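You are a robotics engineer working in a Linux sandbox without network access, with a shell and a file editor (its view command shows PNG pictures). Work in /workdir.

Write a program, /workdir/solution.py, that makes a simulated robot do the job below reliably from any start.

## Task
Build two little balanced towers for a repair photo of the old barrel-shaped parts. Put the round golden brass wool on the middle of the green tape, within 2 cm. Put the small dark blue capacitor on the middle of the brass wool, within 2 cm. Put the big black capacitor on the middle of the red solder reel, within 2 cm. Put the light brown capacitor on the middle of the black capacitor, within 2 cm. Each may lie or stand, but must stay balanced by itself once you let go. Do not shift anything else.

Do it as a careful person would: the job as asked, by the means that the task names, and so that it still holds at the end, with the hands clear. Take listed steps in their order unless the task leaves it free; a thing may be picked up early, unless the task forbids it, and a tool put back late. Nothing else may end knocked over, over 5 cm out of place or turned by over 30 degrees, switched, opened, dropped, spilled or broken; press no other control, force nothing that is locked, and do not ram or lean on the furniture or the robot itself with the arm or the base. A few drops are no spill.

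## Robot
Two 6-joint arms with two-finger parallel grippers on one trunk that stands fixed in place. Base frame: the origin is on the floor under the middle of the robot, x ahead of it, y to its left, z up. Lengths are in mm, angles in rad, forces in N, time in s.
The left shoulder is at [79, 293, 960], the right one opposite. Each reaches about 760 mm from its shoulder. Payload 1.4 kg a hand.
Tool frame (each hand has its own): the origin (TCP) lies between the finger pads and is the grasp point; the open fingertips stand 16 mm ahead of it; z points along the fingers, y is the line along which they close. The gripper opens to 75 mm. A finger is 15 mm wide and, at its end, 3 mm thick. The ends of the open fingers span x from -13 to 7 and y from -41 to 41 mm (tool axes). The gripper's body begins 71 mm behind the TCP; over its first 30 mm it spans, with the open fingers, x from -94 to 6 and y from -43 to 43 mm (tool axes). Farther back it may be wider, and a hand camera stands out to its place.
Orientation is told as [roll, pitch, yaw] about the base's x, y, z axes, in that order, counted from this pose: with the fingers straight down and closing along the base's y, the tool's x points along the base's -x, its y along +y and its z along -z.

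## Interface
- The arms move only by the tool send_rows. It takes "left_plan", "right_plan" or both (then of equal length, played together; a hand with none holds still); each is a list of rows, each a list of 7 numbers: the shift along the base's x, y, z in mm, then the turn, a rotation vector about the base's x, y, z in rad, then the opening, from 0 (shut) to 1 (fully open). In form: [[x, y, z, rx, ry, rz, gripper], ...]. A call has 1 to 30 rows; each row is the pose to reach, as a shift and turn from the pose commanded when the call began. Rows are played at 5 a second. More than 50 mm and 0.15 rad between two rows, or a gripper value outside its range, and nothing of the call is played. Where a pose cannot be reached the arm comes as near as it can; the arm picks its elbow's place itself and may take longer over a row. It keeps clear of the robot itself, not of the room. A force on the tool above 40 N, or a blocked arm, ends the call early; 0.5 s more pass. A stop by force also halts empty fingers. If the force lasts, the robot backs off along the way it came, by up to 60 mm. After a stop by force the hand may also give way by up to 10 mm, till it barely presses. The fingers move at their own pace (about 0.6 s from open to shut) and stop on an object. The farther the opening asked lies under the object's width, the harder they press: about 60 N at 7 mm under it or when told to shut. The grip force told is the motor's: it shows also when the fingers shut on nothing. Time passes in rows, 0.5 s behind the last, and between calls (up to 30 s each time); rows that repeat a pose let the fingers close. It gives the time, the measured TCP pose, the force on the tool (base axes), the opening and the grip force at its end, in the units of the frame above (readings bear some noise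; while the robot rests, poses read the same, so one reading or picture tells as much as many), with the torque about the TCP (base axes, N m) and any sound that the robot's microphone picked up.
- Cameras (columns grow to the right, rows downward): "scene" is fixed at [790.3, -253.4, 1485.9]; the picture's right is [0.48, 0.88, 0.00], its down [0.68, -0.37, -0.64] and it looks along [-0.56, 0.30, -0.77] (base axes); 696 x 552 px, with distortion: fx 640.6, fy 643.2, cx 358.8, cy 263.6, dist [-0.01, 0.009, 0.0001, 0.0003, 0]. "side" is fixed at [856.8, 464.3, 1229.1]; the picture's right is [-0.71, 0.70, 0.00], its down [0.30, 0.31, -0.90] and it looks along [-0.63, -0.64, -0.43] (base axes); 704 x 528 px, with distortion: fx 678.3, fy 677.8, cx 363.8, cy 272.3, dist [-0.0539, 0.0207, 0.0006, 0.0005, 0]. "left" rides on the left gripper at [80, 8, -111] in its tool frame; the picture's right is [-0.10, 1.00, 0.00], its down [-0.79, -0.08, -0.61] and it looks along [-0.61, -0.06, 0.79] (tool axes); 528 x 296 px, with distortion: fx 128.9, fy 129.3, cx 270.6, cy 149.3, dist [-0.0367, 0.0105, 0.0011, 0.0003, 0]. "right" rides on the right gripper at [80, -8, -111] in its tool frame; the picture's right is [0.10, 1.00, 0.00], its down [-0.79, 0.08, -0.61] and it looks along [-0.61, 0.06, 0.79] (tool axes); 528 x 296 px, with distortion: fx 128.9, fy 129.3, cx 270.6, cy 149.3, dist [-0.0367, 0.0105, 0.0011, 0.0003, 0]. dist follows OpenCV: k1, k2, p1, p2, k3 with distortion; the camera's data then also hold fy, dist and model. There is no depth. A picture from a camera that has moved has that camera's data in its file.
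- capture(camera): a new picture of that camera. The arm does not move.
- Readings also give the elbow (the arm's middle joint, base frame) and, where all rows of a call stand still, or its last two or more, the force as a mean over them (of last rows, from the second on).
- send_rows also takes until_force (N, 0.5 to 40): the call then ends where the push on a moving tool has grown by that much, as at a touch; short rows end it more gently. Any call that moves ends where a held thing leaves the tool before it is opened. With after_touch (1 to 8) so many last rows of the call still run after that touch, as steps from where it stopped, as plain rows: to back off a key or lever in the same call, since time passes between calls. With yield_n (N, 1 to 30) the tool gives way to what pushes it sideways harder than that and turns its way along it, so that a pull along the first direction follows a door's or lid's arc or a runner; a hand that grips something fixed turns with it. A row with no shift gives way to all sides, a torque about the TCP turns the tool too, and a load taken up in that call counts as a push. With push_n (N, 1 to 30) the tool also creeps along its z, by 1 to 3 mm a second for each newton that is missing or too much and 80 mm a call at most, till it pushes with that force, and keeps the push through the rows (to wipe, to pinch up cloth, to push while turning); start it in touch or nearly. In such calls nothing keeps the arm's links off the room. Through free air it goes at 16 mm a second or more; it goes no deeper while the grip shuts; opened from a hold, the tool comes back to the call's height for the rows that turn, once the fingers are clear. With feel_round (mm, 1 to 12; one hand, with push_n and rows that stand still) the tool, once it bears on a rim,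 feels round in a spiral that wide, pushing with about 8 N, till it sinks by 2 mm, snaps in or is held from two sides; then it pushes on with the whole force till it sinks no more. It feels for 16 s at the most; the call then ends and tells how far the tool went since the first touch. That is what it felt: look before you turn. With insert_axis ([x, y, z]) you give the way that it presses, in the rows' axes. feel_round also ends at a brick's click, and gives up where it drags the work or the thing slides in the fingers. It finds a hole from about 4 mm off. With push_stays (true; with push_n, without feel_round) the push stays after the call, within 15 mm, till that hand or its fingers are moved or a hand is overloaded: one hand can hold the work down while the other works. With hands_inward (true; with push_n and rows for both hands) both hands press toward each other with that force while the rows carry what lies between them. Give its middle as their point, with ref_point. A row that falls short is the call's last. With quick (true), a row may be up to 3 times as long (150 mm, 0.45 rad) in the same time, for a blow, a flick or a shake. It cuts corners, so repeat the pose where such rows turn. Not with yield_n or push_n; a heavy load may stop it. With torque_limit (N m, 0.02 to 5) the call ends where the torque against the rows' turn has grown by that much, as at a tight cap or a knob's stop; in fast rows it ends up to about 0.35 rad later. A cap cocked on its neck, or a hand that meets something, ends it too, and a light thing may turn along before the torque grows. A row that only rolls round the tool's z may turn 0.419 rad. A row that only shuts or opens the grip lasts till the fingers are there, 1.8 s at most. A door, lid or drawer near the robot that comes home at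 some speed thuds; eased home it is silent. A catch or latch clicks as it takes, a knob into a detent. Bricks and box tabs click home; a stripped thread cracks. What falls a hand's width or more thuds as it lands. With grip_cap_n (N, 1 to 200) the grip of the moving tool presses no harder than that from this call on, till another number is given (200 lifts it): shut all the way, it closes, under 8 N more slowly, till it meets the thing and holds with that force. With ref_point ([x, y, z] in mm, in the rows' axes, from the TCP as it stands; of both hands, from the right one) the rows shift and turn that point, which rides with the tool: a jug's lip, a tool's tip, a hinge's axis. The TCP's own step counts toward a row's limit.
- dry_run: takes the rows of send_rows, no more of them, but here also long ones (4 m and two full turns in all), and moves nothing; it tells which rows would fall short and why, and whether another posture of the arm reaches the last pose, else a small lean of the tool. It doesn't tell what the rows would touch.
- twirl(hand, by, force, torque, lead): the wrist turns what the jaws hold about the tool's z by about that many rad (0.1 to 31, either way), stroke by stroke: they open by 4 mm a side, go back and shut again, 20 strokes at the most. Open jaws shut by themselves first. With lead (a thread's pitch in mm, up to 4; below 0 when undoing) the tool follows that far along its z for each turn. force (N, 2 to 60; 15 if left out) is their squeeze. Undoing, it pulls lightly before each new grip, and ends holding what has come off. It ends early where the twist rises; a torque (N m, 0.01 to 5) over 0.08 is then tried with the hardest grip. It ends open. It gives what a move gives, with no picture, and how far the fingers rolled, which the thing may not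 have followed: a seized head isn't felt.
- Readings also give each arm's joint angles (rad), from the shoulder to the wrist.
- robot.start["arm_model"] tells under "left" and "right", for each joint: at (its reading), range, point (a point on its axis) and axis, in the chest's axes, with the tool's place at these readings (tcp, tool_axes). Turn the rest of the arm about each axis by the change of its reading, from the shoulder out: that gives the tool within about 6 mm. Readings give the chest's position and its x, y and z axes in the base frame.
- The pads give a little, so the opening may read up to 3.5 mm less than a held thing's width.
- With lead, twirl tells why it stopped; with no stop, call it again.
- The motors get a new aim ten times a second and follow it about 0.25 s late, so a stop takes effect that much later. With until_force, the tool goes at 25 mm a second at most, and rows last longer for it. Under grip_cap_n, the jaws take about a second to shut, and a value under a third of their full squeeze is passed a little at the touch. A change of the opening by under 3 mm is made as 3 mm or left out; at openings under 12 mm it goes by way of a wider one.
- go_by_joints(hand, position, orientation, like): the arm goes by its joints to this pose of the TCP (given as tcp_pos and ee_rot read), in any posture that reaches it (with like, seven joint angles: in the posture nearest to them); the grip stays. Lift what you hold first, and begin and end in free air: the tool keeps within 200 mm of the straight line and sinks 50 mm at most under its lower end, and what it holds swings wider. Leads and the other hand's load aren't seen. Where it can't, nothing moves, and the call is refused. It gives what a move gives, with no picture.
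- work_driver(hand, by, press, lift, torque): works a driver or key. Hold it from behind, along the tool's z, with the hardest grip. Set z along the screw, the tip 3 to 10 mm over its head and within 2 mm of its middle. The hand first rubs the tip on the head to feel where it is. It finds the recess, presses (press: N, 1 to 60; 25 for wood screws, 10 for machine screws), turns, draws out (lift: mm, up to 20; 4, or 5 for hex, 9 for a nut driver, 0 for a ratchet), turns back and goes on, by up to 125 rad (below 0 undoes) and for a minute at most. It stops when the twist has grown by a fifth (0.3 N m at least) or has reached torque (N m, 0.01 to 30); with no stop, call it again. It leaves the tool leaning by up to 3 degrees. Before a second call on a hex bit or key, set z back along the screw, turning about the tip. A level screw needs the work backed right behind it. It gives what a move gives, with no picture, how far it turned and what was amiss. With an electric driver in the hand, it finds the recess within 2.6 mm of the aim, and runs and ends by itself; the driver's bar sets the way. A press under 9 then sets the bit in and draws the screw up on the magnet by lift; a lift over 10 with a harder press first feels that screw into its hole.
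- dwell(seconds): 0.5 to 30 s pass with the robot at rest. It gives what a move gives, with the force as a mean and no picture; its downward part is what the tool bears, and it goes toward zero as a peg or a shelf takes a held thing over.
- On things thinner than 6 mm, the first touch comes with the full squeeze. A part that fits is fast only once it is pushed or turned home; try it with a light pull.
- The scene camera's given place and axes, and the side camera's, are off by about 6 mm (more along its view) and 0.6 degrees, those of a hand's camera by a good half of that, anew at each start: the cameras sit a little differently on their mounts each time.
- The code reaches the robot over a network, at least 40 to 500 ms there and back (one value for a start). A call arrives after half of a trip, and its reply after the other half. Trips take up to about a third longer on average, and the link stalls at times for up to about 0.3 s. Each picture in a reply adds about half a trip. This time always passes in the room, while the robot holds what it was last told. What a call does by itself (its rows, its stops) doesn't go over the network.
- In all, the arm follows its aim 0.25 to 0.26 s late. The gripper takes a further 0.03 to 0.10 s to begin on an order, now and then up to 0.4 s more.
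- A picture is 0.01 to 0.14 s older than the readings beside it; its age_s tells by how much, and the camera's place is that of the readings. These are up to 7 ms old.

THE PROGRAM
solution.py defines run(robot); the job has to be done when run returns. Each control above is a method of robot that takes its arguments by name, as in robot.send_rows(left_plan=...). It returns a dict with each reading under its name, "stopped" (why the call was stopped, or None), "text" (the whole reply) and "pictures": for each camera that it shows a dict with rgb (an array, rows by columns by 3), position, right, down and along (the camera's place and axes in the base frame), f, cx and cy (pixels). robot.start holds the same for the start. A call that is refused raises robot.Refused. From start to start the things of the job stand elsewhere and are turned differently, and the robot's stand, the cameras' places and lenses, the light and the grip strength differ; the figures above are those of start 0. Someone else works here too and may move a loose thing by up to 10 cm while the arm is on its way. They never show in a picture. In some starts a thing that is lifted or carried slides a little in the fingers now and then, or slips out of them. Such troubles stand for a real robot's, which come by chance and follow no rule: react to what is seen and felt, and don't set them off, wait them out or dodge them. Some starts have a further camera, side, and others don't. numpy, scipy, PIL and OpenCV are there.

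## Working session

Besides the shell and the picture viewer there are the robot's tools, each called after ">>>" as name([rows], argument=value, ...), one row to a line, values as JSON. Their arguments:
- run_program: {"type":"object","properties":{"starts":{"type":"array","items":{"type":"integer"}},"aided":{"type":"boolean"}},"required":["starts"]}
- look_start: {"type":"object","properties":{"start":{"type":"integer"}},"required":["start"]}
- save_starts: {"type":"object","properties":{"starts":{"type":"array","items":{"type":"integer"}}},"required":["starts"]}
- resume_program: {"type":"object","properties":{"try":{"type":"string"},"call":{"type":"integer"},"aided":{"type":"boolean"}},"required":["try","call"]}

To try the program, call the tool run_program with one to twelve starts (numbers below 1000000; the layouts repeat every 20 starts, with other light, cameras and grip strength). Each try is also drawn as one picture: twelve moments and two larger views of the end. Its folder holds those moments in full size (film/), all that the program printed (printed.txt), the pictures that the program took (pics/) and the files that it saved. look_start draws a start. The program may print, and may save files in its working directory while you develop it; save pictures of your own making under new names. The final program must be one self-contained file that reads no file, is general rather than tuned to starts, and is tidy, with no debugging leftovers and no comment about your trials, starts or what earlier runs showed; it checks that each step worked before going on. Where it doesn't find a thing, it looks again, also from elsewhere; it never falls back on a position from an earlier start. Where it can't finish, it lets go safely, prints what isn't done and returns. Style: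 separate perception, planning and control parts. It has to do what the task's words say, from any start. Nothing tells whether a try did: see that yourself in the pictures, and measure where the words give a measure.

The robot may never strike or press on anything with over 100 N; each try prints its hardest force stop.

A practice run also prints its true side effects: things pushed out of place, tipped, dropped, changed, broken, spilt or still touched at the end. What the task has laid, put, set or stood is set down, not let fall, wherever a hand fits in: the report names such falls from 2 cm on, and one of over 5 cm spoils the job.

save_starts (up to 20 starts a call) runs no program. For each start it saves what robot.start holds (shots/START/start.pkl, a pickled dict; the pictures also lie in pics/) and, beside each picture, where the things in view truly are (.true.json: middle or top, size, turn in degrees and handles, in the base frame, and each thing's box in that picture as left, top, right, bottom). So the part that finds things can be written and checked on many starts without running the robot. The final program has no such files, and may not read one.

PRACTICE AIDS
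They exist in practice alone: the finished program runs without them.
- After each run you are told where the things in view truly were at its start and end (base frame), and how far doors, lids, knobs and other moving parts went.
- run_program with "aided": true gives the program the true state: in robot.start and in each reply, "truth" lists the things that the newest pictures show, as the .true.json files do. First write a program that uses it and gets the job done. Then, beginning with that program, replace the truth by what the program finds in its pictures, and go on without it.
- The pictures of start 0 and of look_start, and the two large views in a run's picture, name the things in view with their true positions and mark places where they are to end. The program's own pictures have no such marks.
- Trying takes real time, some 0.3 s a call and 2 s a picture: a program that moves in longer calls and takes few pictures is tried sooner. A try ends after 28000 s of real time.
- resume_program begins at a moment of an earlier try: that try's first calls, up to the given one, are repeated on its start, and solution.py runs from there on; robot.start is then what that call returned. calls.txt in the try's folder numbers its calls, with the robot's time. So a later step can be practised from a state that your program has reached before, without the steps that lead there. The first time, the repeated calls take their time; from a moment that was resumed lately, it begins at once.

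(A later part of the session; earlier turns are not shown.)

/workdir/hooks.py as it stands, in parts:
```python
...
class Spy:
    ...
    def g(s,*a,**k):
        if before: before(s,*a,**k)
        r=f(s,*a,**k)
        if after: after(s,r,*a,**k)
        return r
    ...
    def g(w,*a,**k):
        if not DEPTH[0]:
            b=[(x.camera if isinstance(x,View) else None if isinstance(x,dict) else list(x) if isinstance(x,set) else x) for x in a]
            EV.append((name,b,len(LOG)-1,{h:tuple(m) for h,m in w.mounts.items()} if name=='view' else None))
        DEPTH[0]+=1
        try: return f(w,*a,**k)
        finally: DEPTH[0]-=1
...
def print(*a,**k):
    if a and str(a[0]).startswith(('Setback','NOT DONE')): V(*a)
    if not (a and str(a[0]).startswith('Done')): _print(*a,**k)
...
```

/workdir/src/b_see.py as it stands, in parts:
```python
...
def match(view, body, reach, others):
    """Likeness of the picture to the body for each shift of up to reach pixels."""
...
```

>>> run_program(starts=[14,15,16,17,18,19,2], aided=true)

```text
start 14: the program ran to its end; ended at 224 s after 126 calls; force stops 0; side effects: none; picture: runs/014_start14/film.png
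truly, at the start (base frame, mm): brass wool middle [450.0, 81.0, 794.0], turned -10.0 degrees; insulating tape middle [506.0, -53.0, 789.0], turned -1.0 degrees; dark blue capacitor middle [413.0, 26.0, 788.0], turned 178.0 degrees; big black capacitor middle [372.0, 218.0, 791.0], turned -174.0 degrees; reel of solder wire middle [548.0, 88.0, 794.0], turned 80.0 degrees; bulged brown capacitor middle [378.0, 78.0, 789.0], turned -12.0 degrees; pliers middle [647.0, 311.0, 788.0], turned -106.0 degrees; green penlight cell middle [640.0, 130.0, 787.0], turned -66.0 degrees; white penlight cell middle [648.0, 68.0, 787.0], turned -138.0 degrees; cement resistor middle [650.0, -220.0, 784.0], turned -20.0 degrees; green timing board middle [680.0, -110.0, 785.0], turned -90.0 degrees
truly, at the end (base frame, mm): brass wool middle [507.0, -53.0, 813.0], turned -20.0 degrees; insulating tape middle [506.0, -53.0, 789.0], turned -1.0 degrees; dark blue capacitor middle [507.0, -55.0, 836.0], turned -150.0 degrees; big black capacitor middle [551.0, 78.0, 819.0], turned 161.0 degrees; reel of solder wire middle [548.0, 87.0, 794.0], turned 80.0 degrees; bulged brown capacitor middle [551.0, 79.0, 839.0], turned -19.0 degrees; dusting brush middle [637.0, 540.0, 788.0], turned -89.0 degrees; spare cord plug middle [525.0, -704.0, 787.0], turned -90.0 degrees; brass spring middle [407.0, -802.0, 805.0], turned 118.0 degrees; pliers middle [647.0, 311.0, 788.0], turned -106.0 degrees; rosin stick middle [436.0, -799.0, 808.0], turned -92.0 degrees
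truly, parts that move: test socket switch turns from -12 (shut) to 12 (open) degrees: 12 at the start, 12 to 12 on the way, 12 at the end; desk fan speed dial turns from 0 (shut) to 120 (open) degrees: 0 at the start, 0 to 0 on the way, 0 at the end; soldering station switch turns from -12 (shut) to 12 (open) degrees: -12 at the start, -12 to -12 on the way, -12 at the end; flux remover spray trigger turns from 0 (shut) to 20 (open) degrees: -0 at the start, -0 to -0 on the way, -0 at the end; desk fan vanes turns from 0 (shut) to 180 (open) degrees: 0 at the start, 0 to 0 on the way, 0 at the end

start 15: the program ran to its end; ended at 215 s after 133 calls; force stops 0; side effects: none; picture: runs/014_start15/film.png
truly, at the start (base frame, mm): brass wool middle [513.0, -159.0, 794.0], turned 93.0 degrees; insulating tape middle [558.0, -70.0, 789.0], turned 123.0 degrees; dark blue capacitor middle [390.0, 115.0, 788.0], turned 67.0 degrees; big black capacitor middle [406.0, -68.0, 791.0], turned -43.0 degrees; reel of solder wire middle [550.0, 117.0, 794.0], turned 95.0 degrees; bulged brown capacitor middle [421.0, 8.0, 789.0], turned -118.0 degrees; green penlight cell middle [640.0, 80.0, 787.0], turned -66.0 degrees; white penlight cell middle [648.0, 18.0, 787.0], turned -138.0 degrees; pliers middle [647.0, 261.0, 788.0], turned -106.0 degrees; test socket switch middle [370.0, -750.0, 690.0], turned to 12.0 degrees (shut -12.0, open 12.0); cross screwdriver middle [725.0, 35.0, 795.0], turned -107.0 degrees
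truly, at the end (base frame, mm): brass wool middle [557.0, -71.0, 813.0], turned 103.0 degrees; insulating tape middle [558.0, -70.0, 789.0], turned 123.0 degrees; dark blue capacitor middle [555.0, -72.0, 836.0], turned 29.0 degrees; big black capacitor middle [559.0, 109.0, 819.0], turned -22.0 degrees; reel of solder wire middle [551.0, 118.0, 794.0], turned 94.0 degrees; bulged brown capacitor middle [559.0, 110.0, 839.0], turned -22.0 degrees; dusting brush middle [637.0, 490.0, 788.0], turned -89.0 degrees
truly, parts that move: test socket switch turns from -12 (shut) to 12 (open) degrees: 12 at the start, 12 to 12 on the way, 12 at the end; soldering station switch turns from -12 (shut) to 12 (open) degrees: -12 at the start, -12 to -12 on the way, -12 at the end; temperature dial turns from -120 (shut) to 120 (open) degrees: -120 at the start, -120 to -120 on the way, -120 at the end; flux remover spray trigger turns from 0 (shut) to 20 (open) degrees: -0 at the start, -0 to -0 on the way, -0 at the end; desk fan speed dial turns from 0 (shut) to 120 (open) degrees: 0 at the start, 0 to 0 on the way, 0 at the end; desk fan vanes turns from 0 (shut) to 180 (open) degrees: 0 at the start, 0 to 0 on the way, 0 at the end
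   recover tape scene True [552.4 -64.7 792.9] None roll 95 true [558.  -70.  789.5]
   recover tape right True [552.1 -62.7 795.7] None roll -141 true [558.  -70.  789.5]

start 16: the program ran to its end; ended at 269 s after 143 calls; force stops 0; side effects: none; picture: runs/014_start16/film.png
truly, at the start (base frame, mm): brass wool middle [498.0, 4.0, 794.0], turned 55.0 degrees; insulating tape middle [491.0, -100.0, 789.0], turned 12.0 degrees; dark blue capacitor middle [333.0, 68.0, 788.0], turned -88.0 degrees; big black capacitor middle [348.0, 153.0, 791.0], turned 96.0 degrees; reel of solder wire middle [437.0, 210.0, 794.0], turned 85.0 degrees; bulged brown capacitor middle [466.0, 73.0, 789.0], turned -55.0 degrees; pliers middle [597.0, 311.0, 788.0], turned -106.0 degrees; green penlight cell middle [590.0, 130.0, 787.0], turned -66.0 degrees; white penlight cell middle [598.0, 68.0, 787.0], turned -138.0 degrees; spare cord plug middle [475.0, -704.0, 787.0], turned -90.0 degrees; cement resistor middle [600.0, -220.0, 784.0], turned -20.0 degrees; brass spring middle [357.0, -802.0, 805.0], turned 118.0 degrees; rosin stick middle [386.0, -799.0, 808.0], turned -92.0 degrees; soldering iron cord middle [663.0, -371.0, 786.0]; flux brush middle [685.0, 300.0, 788.0], turned -77.0 degrees; black parts tin middle [392.0, -801.0, 791.0], turned -90.0 degrees
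truly, at the end (base frame, mm): brass wool middle [490.0, -101.0, 813.0], turned 40.0 degrees; insulating tape middle [491.0, -100.0, 789.0], turned 12.0 degrees; dark blue capacitor middle [494.0, -101.0, 836.0], turned -160.0 degrees; big black capacitor middle [441.0, 201.0, 819.0], turned 170.0 degrees; reel of solder wire middle [437.0, 210.0, 794.0], turned 85.0 degrees; bulged brown capacitor middle [437.0, 201.0, 839.0], turned -9.0 degrees; dusting brush middle [587.0, 540.0, 788.0], turned -89.0 degrees; spare cord plug middle [475.0, -704.0, 787.0], turned -90.0 degrees; pliers middle [597.0, 311.0, 788.0], turned -106.0 degrees; brass spring middle [357.0, -802.0, 805.0], turned 118.0 degrees; rosin stick middle [386.0, -799.0, 808.0], turned -92.0 degrees; black parts tin middle [392.0, -801.0, 791.0], turned -90.0 degrees
truly, parts that move: flux remover spray trigger turns from 0 (shut) to 20 (open) degrees: -0 at the start, -0 to -0 on the way, -0 at the end; desk fan speed dial turns from 0 (shut) to 120 (open) degrees: 0 at the start, 0 to 0 on the way, 0 at the end; soldering station switch turns from -12 (shut) to 12 (open) degrees: -12 at the start, -12 to -12 on the way, -12 at the end
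   recover wool right False
Setback: the brass wool has been moved.

start 17: the program ran to its end; ended at 205 s after 131 calls; force stops 0; side effects: none; picture: runs/014_start17/film.png
truly, at the start (base frame, mm): brass wool middle [462.0, -71.0, 794.0], turned 147.0 degrees; insulating tape middle [606.0, -180.0, 789.0], turned -69.0 degrees; dark blue capacitor middle [418.0, -13.0, 788.0], turned -15.0 degrees; big black capacitor middle [432.0, 51.0, 791.0], turned -101.0 degrees; reel of solder wire middle [576.0, 65.0, 794.0], turned -25.0 degrees; bulged brown capacitor middle [433.0, 98.0, 789.0], turned -178.0 degrees; pliers middle [697.0, 211.0, 788.0], turned -106.0 degrees; green penlight cell middle [690.0, 30.0, 787.0], turned -66.0 degrees
truly, at the end (base frame, mm): brass wool middle [603.0, -182.0, 813.0], turned 125.0 degrees; insulating tape middle [606.0, -180.0, 789.0], turned -69.0 degrees; dark blue capacitor middle [599.0, -182.0, 836.0], turned 11.0 degrees; big black capacitor middle [561.0, 64.0, 819.0], turned -20.0 degrees; reel of solder wire middle [576.0, 65.0, 794.0], turned -25.0 degrees; bulged brown capacitor middle [557.0, 67.0, 839.0], turned 160.0 degrees
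truly, parts that move: soldering station switch turns from -12 (shut) to 12 (open) degrees: -12 at the start, -12 to -12 on the way, -12 at the end; flux remover spray trigger turns from 0 (shut) to 20 (open) degrees: -0 at the start, -0 to -0 on the way, -0 at the end; temperature dial turns from -120 (shut) to 120 (open) degrees: -120 at the start, -120 to -120 on the way, -120 at the end; desk fan speed dial turns from 0 (shut) to 120 (open) degrees: 0 at the start, 0 to 0 on the way, 0 at the end; desk fan vanes turns from 0 (shut) to 180 (open) degrees: 0 at the start, 0 to 0 on the way, 0 at the end

start 18: the program ran to its end; ended at 197 s after 126 calls; force stops 0; side effects: none; picture: runs/014_start18/film.png
truly, at the start (base frame, mm): brass wool middle [366.0, -155.0, 794.0], turned 109.0 degrees; insulating tape middle [489.0, -106.0, 789.0], turned 1.0 degrees; dark blue capacitor middle [311.0, -60.0, 788.0], turned 130.0 degrees; big black capacitor middle [443.0, 29.0, 791.0], turned -127.0 degrees; reel of solder wire middle [458.0, 174.0, 794.0], turned -51.0 degrees; bulged brown capacitor middle [333.0, 162.0, 789.0], turned 25.0 degrees; pliers middle [597.0, 261.0, 788.0], turned -106.0 degrees; green penlight cell middle [590.0, 80.0, 787.0], turned -66.0 degrees; white penlight cell middle [598.0, 18.0, 787.0], turned -138.0 degrees; cement resistor middle [600.0, -270.0, 784.0], turned -20.0 degrees; green timing board middle [630.0, -160.0, 785.0], turned -90.0 degrees; flux brush middle [685.0, 250.0, 788.0], turned -77.0 degrees; cross screwdriver middle [675.0, 35.0, 795.0], turned -107.0 degrees; dusting brush middle [587.0, 490.0, 788.0], turned -89.0 degrees
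truly, at the end (base frame, mm): brass wool middle [487.0, -108.0, 813.0], turned 109.0 degrees; insulating tape middle [489.0, -106.0, 789.0], turned 1.0 degrees; dark blue capacitor middle [489.0, -109.0, 836.0], turned 21.0 degrees; big black capacitor middle [444.0, 177.0, 819.0], turned 160.0 degrees; reel of solder wire middle [458.0, 174.0, 794.0], turned -51.0 degrees; bulged brown capacitor middle [443.0, 177.0, 839.0], turned -21.0 degrees; dusting brush middle [587.0, 490.0, 788.0], turned -89.0 degrees; pliers middle [597.0, 261.0, 788.0], turned -106.0 degrees; cement resistor middle [600.0, -270.0, 784.0], turned -20.0 degrees; spare cord plug middle [475.0, -754.0, 787.0], turned -90.0 degrees; soldering iron cord middle [663.0, -421.0, 786.0]
truly, parts that move: soldering station switch turns from -12 (shut) to 12 (open) degrees: -12 at the start, -12 to -12 on the way, -12 at the end; flux remover spray trigger turns from 0 (shut) to 20 (open) degrees: -0 at the start, -0 to -0 on the way, -0 at the end; desk fan speed dial turns from 0 (shut) to 120 (open) degrees: 0 at the start, 0 to 0 on the way, 0 at the end; desk fan vanes turns from 0 (shut) to 180 (open) degrees: 0 at the start, 0 to 0 on the way, 0 at the end

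start 19: the program ran to its end; ended at 231 s after 132 calls; force stops 0; side effects: none; picture: runs/014_start19/film.png
truly, at the start (base frame, mm): brass wool middle [458.0, 30.0, 794.0], turned -77.0 degrees; insulating tape middle [541.0, -112.0, 789.0], turned 61.0 degrees; dark blue capacitor middle [360.0, -36.0, 788.0], turned -118.0 degrees; big black capacitor middle [500.0, 185.0, 791.0], turned 94.0 degrees; reel of solder wire middle [570.0, 67.0, 794.0], turned -97.0 degrees; bulged brown capacitor middle [429.0, 87.0, 789.0], turned 16.0 degrees; green penlight cell middle [640.0, 80.0, 787.0], turned -66.0 degrees; pliers middle [647.0, 261.0, 788.0], turned -106.0 degrees; white penlight cell middle [648.0, 18.0, 787.0], turned -138.0 degrees
truly, at the end (base frame, mm): brass wool middle [541.0, -113.0, 813.0], turned -96.0 degrees; insulating tape middle [541.0, -112.0, 789.0], turned 62.0 degrees; dark blue capacitor middle [540.0, -116.0, 836.0], turned -161.0 degrees; big black capacitor middle [563.0, 78.0, 819.0], turned 159.0 degrees; reel of solder wire middle [570.0, 67.0, 794.0], turned -97.0 degrees; bulged brown capacitor middle [562.0, 79.0, 839.0], turned -21.0 degrees; dusting brush middle [637.0, 490.0, 788.0], turned -89.0 degrees; test socket switch middle [370.0, -750.0, 690.0], turned to 12.0 degrees (shut -12.0, open 12.0)
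truly, parts that move: test socket switch turns from -12 (shut) to 12 (open) degrees: 12 at the start, 12 to 12 on the way, 12 at the end; desk fan speed dial turns from 0 (shut) to 120 (open) degrees: 0 at the start, 0 to 0 on the way, 0 at the end; soldering station switch turns from -12 (shut) to 12 (open) degrees: -12 at the start, -12 to -12 on the way, -12 at the end; flux remover spray trigger turns from 0 (shut) to 20 (open) degrees: -0 at the start, -0 to -0 on the way, -0 at the end; desk fan vanes turns from 0 (shut) to 180 (open) degrees: 0 at the start, 0 to 0 on the way, 0 at the end

start 2: the program ran to its end; ended at 228 s after 147 calls; force stops 0; side effects: none; picture: runs/014_start2/film.png
truly, at the start (base frame, mm): brass wool middle [446.0, -199.0, 794.0], turned -176.0 degrees; insulating tape middle [560.0, -183.0, 789.0], turned -94.0 degrees; dark blue capacitor middle [540.0, 80.0, 788.0], turned 51.0 degrees; big black capacitor middle [512.0, 147.0, 791.0], turned 12.0 degrees; reel of solder wire middle [590.0, 166.0, 794.0], turned 173.0 degrees; bulged brown capacitor middle [417.0, 167.0, 789.0], turned 169.0 degrees; test socket switch middle [420.0, -750.0, 690.0], turned to 12.0 degrees (shut -12.0, open 12.0); green penlight cell middle [690.0, 80.0, 787.0], turned -66.0 degrees
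truly, at the end (base frame, mm): brass wool middle [563.0, -183.0, 813.0], turned -160.0 degrees; insulating tape middle [560.0, -183.0, 789.0], turned -94.0 degrees; dark blue capacitor middle [565.0, -184.0, 836.0], turned 10.0 degrees; big black capacitor middle [599.0, 173.0, 819.0], turned -10.0 degrees; reel of solder wire middle [591.0, 165.0, 794.0], turned 174.0 degrees; bulged brown capacitor middle [602.0, 174.0, 839.0], turned 169.0 degrees
truly, parts that move: test socket switch turns from -12 (shut) to 12 (open) degrees: 12 at the start, 12 to 12 on the way, 12 at the end; soldering station switch turns from -12 (shut) to 12 (open) degrees: -12 at the start, -12 to -12 on the way, -12 at the end; temperature dial turns from -120 (shut) to 120 (open) degrees: -120 at the start, -120 to -120 on the way, -120 at the end; desk fan speed dial turns from 0 (shut) to 120 (open) degrees: 0 at the start, 0 to 0 on the way, 0 at the end; top drawer chest drawer slides from 0 (shut) to 315 (open) mm: 0 at the start, 0 to 0 on the way, 0 at the end; desk fan vanes turns from 0 (shut) to 180 (open) degrees: 0 at the start, 0 to 0 on the way, 0 at the end
Setback: the fingers missed the brass wool.
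   recover wool scene True [ 477.3 -274.2  793.2] None roll 116 true [ 479.  -279.   791.7]
```

```bash
cd /workdir; grep -n -B60 -A25 "missed" runs/014_start2/verb.txt | cut -c1-170
```

```text
6-   recover reel scene True [590.6 173.1 793.2] None roll -114 true [601.3 172.2 794. ]
7-   search wool [(0.64, '[ 439.7 -195.   791.2]', None), (0.01, '[ 391.  -271.1  791.2]', None), (0.01, '[410.  176.6 791.2]', None), (0.0, '[676.8 193.6 791.2]', None)]
8-      wool  sc 0.65 sur  0.1 nz 31.9 [ 0.1 -0.4 12.1] [3.3 1. ] sd [ 0.3  0.5 12.9]
9-   recover wool scene True [ 439.4 -194.8  791.2] None roll 74 true [ 446.  -199.   791.7]
10-   search brown [(0.69, '[410.3 166.7 788.2]', None), (0.22, '[674.8 197.6 788.2]', None), (0.17, '[499.3 149.9 788.2]', None), (0.12, '[681.7  77.7 788.2]', None)]
11-      brown sc 0.87 sur  0.1 nz  9.0 [-0.  -0.1  8.5] [-0.3 -0.4 -1.1] sd [0.1 0.1 4.5]
12-   recover brown scene True [410.2 166.9 788. ] None roll -0 true [417. 167. 789.]
13-   search black [(0.84, '[503.5 147.1 790. ]', None)]
14-      black sc 0.85 sur  0.6 nz  8.4 [-0.4  0.2  7.3] [-0.8  1.  -4.7] sd [0.2 0.1 3.2]
15-   recover black scene True [503.3 147.1 790. ] None roll -0 true [514.  147.4 791. ]
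16-   search blue [(0.89, '[531.9  82.1 787. ]', None)]
17-      blue  sc 0.91 sur  0.1 nz 12.9 [ 0.2 -0.2  6.8] [ 0.5 -0.5  1.6] sd [0.2 0.2 5.2]
18-   recover blue scene True [531.8  82.4 786.8] None roll 0 true [541.1  81.3 788. ]
19-#1 l 10 [-33.7 310.3  -6.7] [ 0.5  0.2 34.5] -> [272.9 443.5 997.9] F [3.1, 0.6, 0.2] w 75.1 
20-#2 capture left
21-#3 r 6 [-6.2  0.9 35.5] [  0.3  -0.4 -34.3] -> [ 270.  -443.7  997.3] F [-2.1, 1.2, -2.4] w 75.1 
22-#4 capture right
23-#5 capture scene
24-      tape  sc 0.91 sur  0.0 nz  9.5 [0.  0.  2.5] [-0.1  0.6] sd [0.  0.  0.6]
25-      reel  sc 0.71 sur  0.1 nz 23.9 [-0.   0.   1.1] [-1.1 -0.1] sd [0.1 0.1 3.2]
26-      wool  sc 0.65 sur  0.0 nz 31.8 [-0.   0.2 10.7] [1.9 0. ] sd [ 0.3  0.4 12. ]
27-      brown sc 0.87 sur  0.4 nz 10.8 [0. 0. 5.] [-0.  -0.3 -4.1] sd [0.1 0.1 4.9]
28-      black sc 0.84 sur  0.5 nz  8.7 [-0.  -0.1  4. ] [-0.1  1.4 -4.2] sd [0.2 0.2 3.5]
29-      blue  sc 0.91 sur  0.5 nz 12.3 [-0.2 -0.2 -2.8] [-0.4  0.2  3.8] sd [0.2 0.2 5.8]
30-   seen ['black', 'blue', 'brown', 'reel', 'tape', 'wool'] 
31-SURVEY {'tape': '[-7.4  4.6 -1.5]', 'reel': '[-10.8   1.9  -1.5]', 'wool': '[-6.7  4.5 -1.2]', 'brown': '[-7.   0.7 -1.5]', 'black': '[-10.7   0.1  -1.5]', 'blue': '[-
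32-PLAN wool tape ('right', 'cost 0.1 lean 15 head 20', 'tape') call 6
33-#6 r 10 [ 151.   242.5 -137.8] [ -1.9 -15.7  53.7] -> [ 423.1 -202.4  866.4] F [-0.5, -0.7, 1.9] w 70.9 
34-#7 capture right
35-      tape  sc 0.87 sur  1.4 nz  7.8 [-3.5 12.4  0.5] [-1.5 -3. ] sd [0.1 0.1 1.4]
36-      wool  sc 0.69 sur  0.9 nz 17.8 [-3.6 -0.9  9.7] [3.3 4.3] sd [0.5 0.4 5.4]
37-      wool  sc 0.69 sur  0.6 nz 17.8 [-3.8 -0.7 12.2] [2.9 3.3] sd [0.5 0.4 5.5]
38-      brown sc 0.59 sur  0.4 nz  6.0 [-1.6 -6.2 -2. ] [-1.6  0.1 -0.1] sd [0.2 0.2 3.2]
39-      black sc 0.88 sur  0.4 nz  5.6 [ -0.1  -0.5 -11. ] [ 2.2 -0.1  0.2] sd [0.2 0.2 5.4]
40-   seen ['black', 'brown', 'tape', 'wool'] err [-1.6  0.6 -1.8  1.7  2.5 -1.8] 
41-#8 r 4 [  7.9  -0.5 -23.7] [-2.4 -1.7  2.6] -> [ 431.1 -202.   842.5] F [-1.6, -0.7, 1.7] w 70.9 
42-      asked [  8.6   1.  -22.7] miss [-0.8 -0.4 -1.2] deg [-0.3  0.4  0.3] push 0.1
43-#9 capture right
44-      tape  sc 0.85 sur  1.5 nz  7.5 [1.3 0.  2.4] [ 0.2 -0.6] sd [0.1 0.1 1.3]
45-      wool  sc -0.00 sur  4.5 nz  3.2 [-1.2  2.9 15.6] [ 4.3 -5.5] sd [0.4 0.5 4.3]
46-      brown sc 0.53 sur  0.0 nz  5.4 [-0.  -0.1 -0.5] [0.3 0.9 1. ] sd [0.3 0.3 2.7]
47-      black sc 0.86 sur  0.7 nz  5.2 [ 0.7 -0.1 10.2] [ 2.8  0.5 -0.6] sd [0.3 0.2 4.8]
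48-   seen ['black', 'brown', 'tape'] err [-1.3  0.3 -1.8  1.6  2.6 -2. ] 
49-#10 r 3 [  4.4   3.  -18.1] [-0.   0.2 -0.2] -> [ 435.3 -199.   823.8] F [0.4, -0.5, 2.3] w 70.9 
50-      asked [  4.9   2.9 -16.8] miss [-0.6  0.3 -1.9] deg [-0.   0.1  0.1] push 0.5
51-#11 capture right
52-      tape  sc 0.84 sur  0.5 nz  6.8 [ 0.4 -0.1  3.2] [ 0.2 -0.3] sd [0.1 0.1 1.1]
53-      wool  sc -0.00 sur  1.0 nz  3.5 [-0.8  0.9 12.7] [-0.4 -5.7] sd [0.5 0.5 4.6]
54-      brown sc 0.49 sur  0.6 nz 10.0 [-0.8  0.4 -1.9] [ 2.4  1.  -1.9] sd [0.2 0.2 2.7]
55-      black sc 0.86 sur  0.6 nz  4.9 [ 0.2 -0.2 -6.2] [-3.5  0.9  2.6] sd [0.2 0.2 4.8]
56-   seen ['black', 'brown', 'tape'] err [-1.4  0.  -1.7  1.6  2.5 -2. ] 
57-#12 r 3 [10.   3.4 -6.3] [ 0.2 -0.6  0. ] -> [ 441. -197.  815.] F [-4.3, -1.8, 0.8] w 70.9 
58-      asked [ 5.9  2.1 -8.8] miss [-0.2 -0.1 -0. ] deg [ 0.1  0.  -0. ] push -1.0
59-#13 r 4 [-6.4 -1.9 -7.6] [-0.3  1.  -0. ] -> [ 439.3 -197.3  809.2] F [-3.1, -0.9, 0.7] w 70.9 
60-      asked [-0.   0.  -3.1] miss [-1.7  0.3 -2.7] deg [-0.3  0.4 -0. ] push -1.1
61-#14 r 4 [-1.4 -0.4 -4.4] [-0.1  0.4 -0. ] -> [ 438.7 -197.5  806.5] F [-0.5, -0.5, 1.2] w 70.9 
62-      asked [ 0. -0. -2.] miss [-0.6  0.  -0.7] deg [ 0.  -0.1  0.1] push -0.6
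63-   grasp off [ 2.6 -0.3 -0.5] push -0.6
64-#15 r 3 [0. 0. 0.] [0. 0. 0.] -> [ 437.  -197.7  803.5] F [-1.3, -0.3, 1.0] w 0.0 
65-#16 r 3 [0. 0. 0.] [0. 0. 0.] -> [ 437.1 -197.8  803.5] F [-1.5, -1.2, 0.7] w 70.6 
66:Setback: the fingers missed the brass wool.
67-#17 r 6 [ 4.5  1.3 53.9] [ 0.3 -1.1  0. ] -> [ 438.3 -197.5  847.7] F [-0.2, -1.1, -2.8] w 70.6 
68-      asked [ 0.  0. 45.] miss [ 1.2 -0.1 -0.8] deg [-0.   0.1 -0. ] push -4.6
69-#18 r 11 [-166.3 -246.4  152.8] [  2.   13.7 -54.5] -> [ 273.9 -442.3 1002.6] F [-1.7, 0.8, -4.0] w 70.6 
70-#19 capture scene
71-      tape  sc 0.91 sur  0.0 nz  9.5 [-0.  -0.   4.3] [0.  0.5] sd [0.  0.  0.6]
72-      reel  sc 0.71 sur  0.1 nz 23.8 [-0.   0.   1.9] [-0.8 -0.1] sd [0.1 0.1 3.3]
73-      wool  sc 0.02 sur  2.0 nz  7.2 [ 0.1 -2.1 -5.1] [-4.9  1.8] sd [ 0.8  1.1 24.3]
74-      wool  sc 0.16 sur  2.1 nz  6.5 [-3.6 -8.  42.7] [-6.4 -0.7] sd [ 0.6  0.8 18.6]
75-      brown sc 0.87 sur  0.1 nz 10.4 [-0.   0.  -0.6] [ 0.2  0.3 -1.5] sd [0.1 0.1 4.7]
76-      black sc 0.84 sur  0.9 nz  8.4 [-0.1  0.2  7.4] [-0.7  1.1 -5.2] sd [0.1 0.2 3.3]
77-      blue  sc 0.91 sur  0.1 nz 13.0 [0.  0.1 1.4] [-0.2 -0.5  1.7] sd [0.2 0.2 5.2]
78-   search wool [(0.63, '[ 477.3 -274.4  793.2]', None), (0.01, '[ 395.4 -271.9  793.2]', None), (0.01, '[516.1 -36.2 793.2]', None), (0.0, '[ 647.  -245.5  793.2]', No
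79-      wool  sc 0.65 sur  0.1 nz 32.3 [ 0.2 -0.1 13.8] [ 3.3 -1.6] sd [ 0.3  0.4 11.4]
80-   recover wool scene True [ 477.3 -274.2  793.2] None roll 116 true [ 479.  -279.   791.7]
81-   seen ['black', 'blue', 'brown', 'reel', 'tape', 'wool'] 
82-SURVEY {'tape': '[-3.5  4.   1.2]', 'reel': '[-7.8  1.1  1.2]', 'wool': '[-1.7  4.8  1.5]', 'brown': '[-3.5 -0.9  1.3]', 'black': '[-7.5 -1.   1.2]', 'blue': '[-6.   0
83-PLAN wool tape ('right', 'cost 0.1 lean 20 head 0', 'tape') call 20
84-#20 r 9 [ 178.1  168.1 -141.4] [ -3.6 -20.2  32.9] -> [ 453.8 -275.4  870.8] F [1.7, -0.5, 2.2] w 70.6 
85-#21 capture right
86-      tape  sc 0.87 sur  0.5 nz  5.8 [-5.6  0.4 -1.6] [-1.4 -1.1] sd [0.1 0.2 1.4]
87-      reel  sc 0.48 sur  0.7 nz 14.3 [ 4.8 -6.6 -9.7] [-1.8 -0.5] sd [0.3 0.3 6. ]
88-      wool  sc 0.71 sur  0.6 nz 14.2 [-0.9  0.3  2.1] [1.5 8.2] sd [0.3 0.3 3.8]
89-      wool  sc 0.72 sur  0.5 nz 14.2 [-1.   0.3  0.7] [2.9 9.5] sd [0.3 0.3 3.9]
90-      black sc 0.84 sur  4.9 nz  6.7 [ 1.3 -2.  -9.9] [-3.1  1.2  0.2] sd [0.1 0.1 3. ]
91-      blue  sc 0.96 sur  1.2 nz  6.2 [-0.6 -0.   3.3] [-0.3 -3.  -5.1] sd [0.2 0.2 7.9]
```

```bash
cd /workdir; for d in runs/013_* runs/014_*; do echo "== $d"; grep -E "^(Setback|NOT DONE|cpu|   let go|   grasp off)" $d/verb.txt | cut -c1-150; done
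```

```text
== runs/013_start10
   grasp off [-0.9 -0.4 -1. ] push 1.2
   let go wool est [-0.   0.5 -0.5] true [ 0.   0.  -0.3] tilt 0 held [-1.2  0.  12.4] call 32
   grasp off [-0.4  0.1 -0. ] push 3.0
   let go blue est [-1.9 -0.5  1.8] true [-2.2 -3.   0.3] tilt 0 held [-0.2  0.  11.3] call 64
   grasp off [ 2.1 -0.4  1. ] push 2.4
   let go black est [5.4 1.2 2.1] true [ 5.4 -0.2  0. ] tilt 0 held [-1.5  0.   8.8] call 97
   grasp off [2.  1.1 0.2] push 2.2
   let go brown est [-0.1 -0.4 -6.8] true [ 3.2 -2.   0. ] tilt 0 held [-2.5  0.  13. ] call 132
cpu 46
== runs/013_start11
   grasp off [2.7 1.1 2.1] push -0.4
   let go wool est [-3.6  0.7  0.4] true [-4.5  0.3 -0.3] tilt 0 held [-4.7  0.  10.1] call 35
   grasp off [ 0.2 -1.4  1.4] push 2.7
   let go blue est [-1.   0.   3.8] true [ 2.8 -0.3  0.3] tilt 0 held [-1.9  0.  10.8] call 65
   grasp off [ 0.5  0.9 -1.7] push 3.7
   let go black est [-4.1 -0.6 -2. ] true [-3.4 -1.5  0. ] tilt 0 held [-0.3  0.   9.8] call 96
   grasp off [ 0.2 -0.3  0.5] push 3.3
   let go brown est [-1.9 -0.3 -2. ] true [-4.6  1.2 -0. ] tilt 0 held [-1.5  0.  10.1] call 130
cpu 48
== runs/013_start12
   grasp off [ 2.7 -0.2 -0.4] push 0.1
   let go wool est [-6.8  0.6 -7.8] true [-5.8 -0.1 -0.3] tilt 0 held [-3.7  0.  12.6] call 31
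   grasp off [ 0.6  1.1 -0.5] push 3.0
   let go blue est [-3.8 -0.6  1.2] true [ 2.6 -0.5  0.3] tilt 0 held [-1.   0.  12.3] call 61
   grasp off [ 1.9  2.7 -1.1] push 2.8
   let go black est [-2.6  0.7 -0.8] true [-7.2  0.3 -0. ] tilt 0 held [-1.4  0.   9.5] call 93
   grasp off [-0.6 -0.4 -0.5] push 2.4
   let go brown est [-1.8 -1.6  4.2] true [ 1.1 -0.5  0. ] tilt 0 held [-0.5  0.  10.7] call 123
cpu 43
== runs/013_start13
   grasp off [ 3.5 -0.5 -1. ] push 0.7
   let go wool est [-3.  -0.2 -2.8] true [-3.3 -1.5 -0.3] tilt 0 held [-4.7  0.  13.6] call 30
   grasp off [-0.4 -0.1  0.4] push 2.1
   let go blue est [-4.6 -1.1 -2.8] true [-1.9 -1.   0.3] tilt 0 held [-0.6  0.  11.5] call 61
   grasp off [1.3 1.1 0.1] push 4.1
   let go black est [-2.2  2.5 -0.5] true [-2.3  0.4  0. ] tilt 0 held [-1.4  0.   8.7] call 93
   grasp off [1.  0.6 1.3] push 3.6
   let go brown est [-2.1  0.3  1.3] true [-0.1 -1.2  0. ] tilt 0 held [-2.5  0.  10.3] call 123
cpu 44
== runs/014_start14
   grasp off [ 2.5  0.1 -0.6] push 1.1
   let go wool est [-3.3  0.1 -0.5] true [ 0.9 -0.5 -0.3] tilt 0 held [-5.3  0.  12.3] call 35
   grasp off [0.3 1.5 0.4] push 3.8
   let go blue est [-4.3 -1.2 -2. ] true [-2.7 -1.7  0.3] tilt 0 held [-0.4  0.  10.6] call 64
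   grasp off [ 3.6 -1.7  1. ] push 4.6
   let go black est [-2.   1.2  0.3] true [-5.3  1.6  0. ] tilt 0 held [-4.4  0.   9.1] call 94
   grasp off [ 3.4 -1.8  2.8] push 4.2
   let go brown est [-1.8 -0.4  2.7] true [1.7 0.9 0. ] tilt 0 held [-4.8  0.   9.7] call 123
cpu 47
== runs/014_start15
   grasp off [ 2.   0.1 -0.6] push -0.2
   let go wool est [-2.2  0.6 -2. ] true [-1.4 -0.4 -0.3] tilt 0 held [-4.3  0.  12.9] call 33
   grasp off [ 0.3 -0.9 -0.8] push 3.3
   let go blue est [-2.2  0.1 -4.6] true [-0.5  0.1  0.3] tilt 0 held [-1.4  0.  12.4] call 67
   grasp off [3.1 0.1 0.1] push 4.0
   let go black est [-1.4 -1.9  0.8] true [1.5 0.8 0. ] tilt 0 held [-3.5  0.   9.1] call 97
   grasp off [0.3 1.  0.9] push 2.9
   let go brown est [-1.1  0.6  0.2] true [-2.3  1.   0. ] tilt 0 held [-1.2  0.   9.3] call 130
cpu 45
== runs/014_start16
Setback: the brass wool has been moved.
   grasp off [ 1.4 -0.3  0.9] push 0.9
   let go wool est [-2.1  0.4  0.1] true [-1.3 -0.6 -0.3] tilt 0 held [-4.6  0.  10.2] call 40
   grasp off [ 2.3 -0.7  0.5] push 3.0
   let go blue est [-0.6 -0.9  3.5] true [ 2.1 -1.4  0.3] tilt 0 held [-1.4  0.  10.7] call 73
   grasp off [ 2.1 -0.7  0.3] push 2.4
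   let go black est [-2.6  0.8  0.1] true [-4.9  1.7  0. ] tilt 0 held [-2.4  0.   7.4] call 107
   grasp off [-0.2  0.3  0.3] push 3.0
   let go brown est [-5.4  0.2 -1.7] true [-2.  -0.7  0. ] tilt 0 held [-0.8  0.   9.5] call 140
cpu 46
== runs/014_start17
   grasp off [ 1.6 -0.4  0.4] push 0.2
   let go wool est [-0.6 -0.4 -2.3] true [-3.3 -1.5 -0.3] tilt 0 held [-2.7  0.  13.2] call 33
   grasp off [0.4 1.8 0.5] push 3.2
   let go blue est [-2.2  0.2  1.9] true [-2.2  0.7  0.3] tilt 0 held [-2.1  0.  12.2] call 64
   grasp off [-0.2  2.7  0.8] push 3.7
   let go black est [-2.8  1.1  0.2] true [-0.6  0.5 -0. ] tilt 0 held [-1.   0.   7.6] call 97
   grasp off [ 1.  -0.4 -1. ] push 3.2
   let go brown est [-3.8  1.1 -4.6] true [-6.8  1.4  0. ] tilt 0 held [-0.3  0.  11.7] call 127
cpu 53
== runs/014_start18
   grasp off [1.9 0.6 0.9] push -0.3
   let go wool est [-2.5 -0.6 -4.5] true [-2.6 -1.2 -0.3] tilt 0 held [-4.  0.  9.] call 32
   grasp off [0.3 0.2 0.1] push 3.6
   let go blue est [-2.2 -2.  -0.2] true [ 3.2 -1.6  0.3] tilt 0 held [-0.8  0.  10.8] call 65
   grasp off [-1.2 -0.6  0.5] push 2.7
   let go black est [-4.2 -2.5  4.9] true [-4.3 -1.3  0. ] tilt 0 held [-0.   0.   6.9] call 96
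   grasp off [-0.1 -0.9 -0.4] push 2.1
   let go brown est [-2.4 -0.3 -1.8] true [ 1.1 -0.3  0. ] tilt 0 held [0.1 0.  9.7] call 123
cpu 56
== runs/014_start19
   grasp off [ 3.  -0.5 -0.9] push -0.3
   let go wool est [-2.2 -1.1 -2.5] true [-0.7 -1.9 -0.3] tilt 0 held [-2.7  0.  14.5] call 31
   grasp off [ 2.5 -0.7 -0.3] push 3.5
   let go blue est [-2.4 -1.3  1.8] true [-3.6 -2.5  0.3] tilt 0 held [-2.5  0.  12.4] call 65
   grasp off [-0.4 -0.2  0.4] push 2.9
   let go black est [-0.7 -1.4  3.6] true [-2.7 -0.6 -0. ] tilt 0 held [-0.9  0.   8.1] call 99
   grasp off [ 1.1 -2.2  1. ] push 2.9
   let go brown est [-3.3  1.  -2. ] true [ 0.7  0.6 -0. ] tilt 0 held [-2.1  0.  10.4] call 129
cpu 43
== runs/014_start2
   grasp off [ 2.6 -0.3 -0.5] push -0.6
Setback: the fingers missed the brass wool.
   grasp off [ 4.  -0.1 -0.2] push -0.7
   let go wool est [-5.8  0.4 -5.2] true [ 0.   0.  -0.3] tilt 0 held [-4.5  0.  12.9] call 46
   grasp off [ 1.1 -1.1  1.1] push 3.3
   let go blue est [ 6.4 -0.1 -1. ] true [ 3.5 -1.4  0.3] tilt 0 held [-1.2  0.  11.6] call 81
   grasp off [0.8 0.2 1.6] push 3.9
   let go black est [ 0.7  4.  -0.6] true [-0.5  1.2  0. ] tilt 0 held [-1.8  0.   7.2] call 114
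   grasp off [ 3.  -0.9  3.1] push 3.9
   let go brown est [0.6 1.1 2.1] true [0.7 1.5 0. ] tilt 0 held [-4.2  0.   9.3] call 144
cpu 49
```

```bash
cd /workdir
cat > t_app.py <<'E'
import re,glob,sys,collections
import numpy as np
base={'wool':'tape','blue':'tape','black':'reel','brown':'reel'}
stat=collections.defaultdict(list)
for d in sorted(sum([glob.glob('runs/%s_*'%a) for a in sys.argv[1:]],[])):
    name=None
    for l in open(d+'/verb.txt'):
        if l.startswith('PLAN'): name,sup=l.split()[1:3]; phase='pick'; k=0
        if l.startswith('   grasp off'): phase='put'; k=0
        if l.startswith('   let go') or l.startswith('Setback'): name=None
        if re.match(r'#\d+ capture',l): sc={}
        m=re.match(r'      (\w+) +sc ([-\d.]+) sur +([\d.]+)',l)
        if m: sc.setdefault(m[1],(float(m[2]),float(m[3])))
        if l.startswith('   seen') and name:
            for t in ([name] if phase=='pick' else {sup,base[name]}):
                stat[name,phase,min(k,4),t].append(sc.get(t))
            k+=1
for k in sorted(stat):
    v=stat[k]; s=np.array([x for x in v if x]).reshape(-1,2)
    print(k,len(v),'tried',len(s),'' if not len(s) else 'score low %s med %.2f  sur max %.0f'%(np.sort(s[:,0])[:3],np.median(s[:,0]),s[:,1].max()))
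E
python3 t_app.py 013 014
```

```text
Traceback (most recent call last):
  File "/workdir/t_app.py", line 13, in <module>
    if m: sc.setdefault(m[1],(float(m[2]),float(m[3])))
          ^^
NameError: name 'sc' is not defined
```

```bash
cd /workdir; python3 - <<'E'
import re,glob,numpy as np
A=[]
for d in glob.glob('runs/01[34]_*'):
    for l in open(d+'/verb.txt'):
        m=re.match(r' +asked \[(.*?)\] miss \[(.*?)\] deg \[(.*?)\] push (.*)',l)
        if m: A.append([float(x) for g in m.groups() for x in g.split()])
A=np.array(A); print(len(A))
free=A[:,9]<1.5
for nm,s in (('small',np.linalg.norm(A[:,:3],axis=1)<6),('mid',(np.linalg.norm(A[:,:3],axis=1)>=6)&(np.linalg.norm(A[:,:3],axis=1)<25)),('big',np.linalg.norm(A[:,:3],axis=1)>=25)):
    B=A[s&free]; print(nm,len(B),'mean',B[:,3:9].mean(0).round(2),'sd',B[:,3:9].std(0).round(2),'max',np.abs(B[:,3:9]).max(0))
E
grep -n -A42 "PLAN brown" runs/013_start10/verb.txt | tail -1 >/dev/null; awk '/PLAN brown/{f=1} f' runs/013_start10/verb.txt | awk '/grasp off/{f=1} f' | cut -c1-190 | head -70
```

```text
678
small 243 mean [-0.57  0.   -1.28 -0.01  0.12  0.  ] sd [1.02 0.68 1.89 0.17 0.28 0.13] max [3.6 3.1 8.7 0.8 1.2 0.5]
mid 159 mean [-0.08 -0.03 -0.89  0.02  0.08  0.01] sd [1.41 0.8  1.48 0.18 0.29 0.15] max [6.9 3.5 6.2 0.7 1.1 0.5]
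big 156 mean [ 0.18 -0.12 -1.39 -0.01  0.12 -0.01] sd [1.1  0.92 1.74 0.22 0.28 0.13] max [4.1 3.7 9.2 0.8 0.9 0.4]
   grasp off [2.  1.1 0.2] push 2.2
#112 r 3 [0. 0. 0.] [0. 0. 0.] -> [458.   86.  798.6] F [-2.7, -2.2, 1.8] w 17.6 
#113 capture right
#114 r 5 [ 4.3  4.6 47.7] [ 1.2 -1.2  0. ] -> [458.   86.3 824.2] F [0.0, 0.9, -2.9] w 17.6 
      asked [ 0.  0. 30.] miss [ 0.1  0.3 -4.4] deg [-0.1  0.3  0.1] push -4.3
#115 r 8 [115.8 -92.8  52. ] [-0.1 -0.4  9.1] -> [575.8  -4.2 893. ] F [-9.8, -4.9, -0.9] w 17.6 
#116 capture right
      reel  sc 0.74 sur  0.8 nz 18.9 [0.7 1.1 1.5] [ 1.2 -2.8] sd [0.1 0.2 1. ]
      black sc 0.80 sur  3.0 nz 18.2 [-1.  -0.5 -1.5] [ 2.8 -0.9  4.2] sd [0.2 0.2 1.8]
   seen ['black', 'reel'] err [-2.4  0.  -1.6 -1.2 -0.5  1.2] held [-2.5  0.  13. ] est [-20.7   1.   45.7] true [-18.8  -1.   46. ] tilt 1
#117 r 5 [ 19.5  14.5 -23.5] [ 0.4 -0.8 -0.1] -> [595.9  10.6 871. ] F [-13.0, -8.7, -0.8] w 17.6 
      asked [ 17.7  11.1 -25.4] miss [4.1 1.8 3.4] deg [ 0.5 -0.9  0.2] push -1.5
#118 r 2 [-1.4 -5.5 -3.4] [-0.8  1.9 -1.2] -> [594.5   6.  867.6] F [-9.1, -6.0, -1.6] w 17.6 
      asked [-2.1 -4.3 -3.4] miss [ 0.4 -0.6 -0. ] deg [-0.3  0.1 -0.3] push -2.3
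#119 capture right
      reel  sc 0.68 sur  0.8 nz 22.4 [ 0.3  0.6 -0.2] [ 1.3 -1.5] sd [0.2 0.2 0.9]
      black sc 0.66 sur  0.6 nz 20.7 [-0.1  0.3  0.5] [1.7 0.  3.2] sd [0.2 0.2 1.4]
   seen ['black', 'reel'] err [-2.4 -0.4 -2.3 -1.1 -0.6  1.3] held [-2.5  0.  13. ] est [ 0.2 -1.  19.3] true [ 1.8 -2.3 20. ] tilt 0
#120 r 2 [ -2.7   2.4 -12.4] [-0.3  0.3  0.1] -> [593.4   7.6 858.8] F [-1.1, -1.3, 2.9] w 17.6 
      asked [-0.5  0.9 -8.2] miss [-0.1  0.9 -0.6] deg [0.  0.3 0.1] push 2.2
#121 capture right
      reel  sc 0.59 sur  9.3 nz 25.8 [ 1.7  0.3 -0.7] [2.3 3.6] sd [0.2 0.2 0.9]
      black sc 0.51 sur  2.2 nz 21.5 [0.8 0.1 0.5] [1.6 0.6 3.9] sd [0.2 0.4 1.9]
   seen ['black', 'reel'] err [-1.5 -2.  -2.5 -0.7 -0.5  1.4] held [-2.5  0.  13. ] est [ 0.  -0.8 10.4] true [ 1.8 -2.3 11. ] tilt 0
#122 r 2 [-0.8  1.7  0.9] [ 0.  -0.1  0. ] -> [593.    7.9 857. ] F [0.3, 0.5, 0.3] w 17.6 
      asked [-0.5  0.7  0. ] miss [-0.2 -0.4 -1.8] deg [-0.1  0.1  0. ] push -0.4
#123 r 4 [-0.4 -0.2 -5.7] [-0.1  0.2 -0. ] -> [591.9   7.3 851.5] F [0.4, 0.3, 0.8] w 17.6 
      asked [-0.  0. -3.] miss [-1.3  0.1 -2.5] deg [-0.1  0.1 -0. ] push 0.1
#124 r 4 [-1.4 -0.8 -5.7] [-0.2  0.3 -0. ] -> [591.1   6.9 848.1] F [-4.4, -2.3, 1.9] w 17.6 
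      asked [-0.  0. -2.] miss [-0.9  0.1 -1.4] deg [-0.1  0.2  0. ] push 1.2
#125 r 4 [-0.2 -0.1 -2.3] [-0.  0. -0.] -> [591.6   7.3 848. ] F [-2.4, -0.4, 1.8] w 17.6 
      asked [-0.  0. -2.] miss [0.6 0.1 1.9] deg [ 0.1 -0.2 -0. ] push 1.1
#126 r 4 [ 0.  0. -2.] [0. 0. 0.] -> [593.1   8.5 847.3] F [-7.0, -2.9, 1.9] w 17.6 
      asked [-0.  0. -2.] miss [1.9 0.2 1.3] deg [ 0.2 -0.4  0.1] push 1.2
#127 r 4 [ 0.7  0.4 -1.6] [ 0.1 -0.2  0. ] -> [593.3   8.4 847.5] F [-5.8, -4.2, 1.6] w 17.6 
      asked [ 0. -0. -2.] miss [ 0.1 -0.2  2.2] deg [0. 0. 0.] push 0.9
#128 r 4 [ 0.  0. -2.] [0. 0. 0.] -> [594.2   9.1 847.5] F [-1.7, -1.9, 2.0] w 17.6 
      asked [-0.  0. -2.] miss [1.1 0.1 2. ] deg [ 0.2 -0.3 -0.1] push 1.3
#129 r 4 [ 0.  0. -2.] [0. 0. 0.] -> [594.6   9.4 847.5] F [-1.7, -1.3, 2.9] w 17.6 
      asked [-0.  0. -2.] miss [0.5 0.  2. ] deg [ 0.1 -0.1 -0. ] push 2.2
#130 capture right
      reel  sc 0.58 sur  1.1 nz 25.0 [ 0.7 -0.1 -0.5] [3.4 0.9] sd [0.2 0.2 0.9]
      black sc 0.18 sur  5.2 nz 18.1 [ 1.3 -0.7  2.8] [ 0.9 -1.8  2.5] sd [0.2 0.6 1.5]
   seen ['reel'] err [-1.1 -2.2 -2.4 -0.9 -0.6  1.4] held [-2.5  0.  13. ] est [ 2.3 -0.3 -0.7] true [ 3.2 -2.   0. ] tilt 1
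#131 r 3 [0. 0. 0.] [0. 0. 0.] -> [592.6   8.1 841.5] F [-1.0, -0.7, 1.6] w 35.6 
   let go brown est [-0.1 -0.4 -6.8] true [ 3.2 -2.   0. ] tilt 0 held [-2.5  0.  13. ] call 132
#132 r 5 [ 4.3  2.4 59.7] [ 1.  -1.8  0. ] -> [593.2   8.6 875.9] F [-2.2, -1.9, -3.0] w 35.6 
      asked [ 0.  0. 38.] miss [ 0.8  0.1 -3.6] deg [-0.1  0.1 -0.1] push -3.7
#133 capture right
      reel  sc 0.62 sur  2.6 nz 22.8 [0.3 0.9 1. ] [ 1.7 -5.1] sd [0.1 0.2 1. ]
      brown sc 0.31 sur  0.7 nz 18.7 [-1.2  1.   2.1] [ 1.2  1.5 -1.3] sd [0.3 0.3 2.2]
      brown sc 0.31 sur  0.3 nz 18.7 [-1.2  1.1  2.6] [ 1.1  1.3 -1.4] sd [0.3 0.2 2.2]
      brown sc 0.26 sur  1.9 nz 17.8 [-1.1  1.   3.2] [ -0.7   1.6 -10.3] sd [0.4 0.4 3.4]
      brown sc 0.20 sur  0.4 nz 16.2 [-1.3  1.   2.3] [ 1.7 -0.   2.7] sd [0.2 0.2 1.9]
      brown sc 0.42 sur  0.3 nz 17.9 [-1.2  1.1  3.5] [ 1.  -1.4  1.5] sd [0.2 0.2 2.4]
      black sc 0.17 sur 11.2 nz 19.5 [-0.4 -2.5  6.7] [  3.4 -10.2  15.2] sd [0.4 0.7 2.9]
   laid brown est [-0.1 -0.4  0.2] true [ 3.2 -2.   0. ] tilt 0 roll 0 known False
#134 r 18 [-321.4 -450.1  126.5] [  1.   41.1 -63.8] -> [ 275.6 -440.7 1014.4] F [3.9, -2.6, 2.4] w 35.6 
#135 capture scene
      tape  sc 0.84 sur  0.2 nz 17.0 [ 0.1 -0.1  0. ] [0.9 0.5] sd [0.1 0.2 1.2]
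      reel  sc 0.63 sur  2.6 nz 28.7 [ 0.1  0.3 14.5] [3.8 2.8] sd [0.2 0.3 6.5]
      wool  sc 0.40 sur  0.2 nz 27.6 [ 0.1 -0.2  4.3] [-3.2 -3.9] sd [0.2 0.3 0.5]
      brown sc 0.83 sur  1.7 nz  9.2 [3.3 0.9 4.6] [-1.6  1.7 -4.7] sd [0.1 0.1 0.8]
      brown sc 0.83 sur  1.0 nz  9.0 [3.2 1.  4.6] [-1.7  1.9 -4.7] sd [0.1 0.1 0.8]
      brown sc 0.78 sur  0.4 nz 11.5 [ 3.1 -0.2  5.3] [-1.6  0.5  0.7] sd [0.1 0.1 0.8]
      brown sc 0.74 sur  0.6 nz 12.5 [3.  0.3 4.7] [ 0.4  2.4 -2.8] sd [0.1 0.2 1.2]
      brown sc 0.84 sur  0.4 nz 13.4 [3.4 0.4 5.6] [-0.2 -0.9  0.8] sd [0.1 0.1 1.4]
      black sc 0.42 sur 30.6 nz 22.0 [-2.4  2.5 -9.8] [-0.1 -7.9 10.5] sd [0.4 0.4 2.1]
      black sc 0.40 sur  3.6 nz 17.4 [  0.9   3.7 -11.5] [  6.1   0.4 -11.1] sd [0.3 0.3 2. ]
      black sc -0.00 sur  1.0 nz 22.9 [ 2.4 -0.2 18.6] [2.8 7.7 3.4] sd [0.5 0.5 7.9]
```

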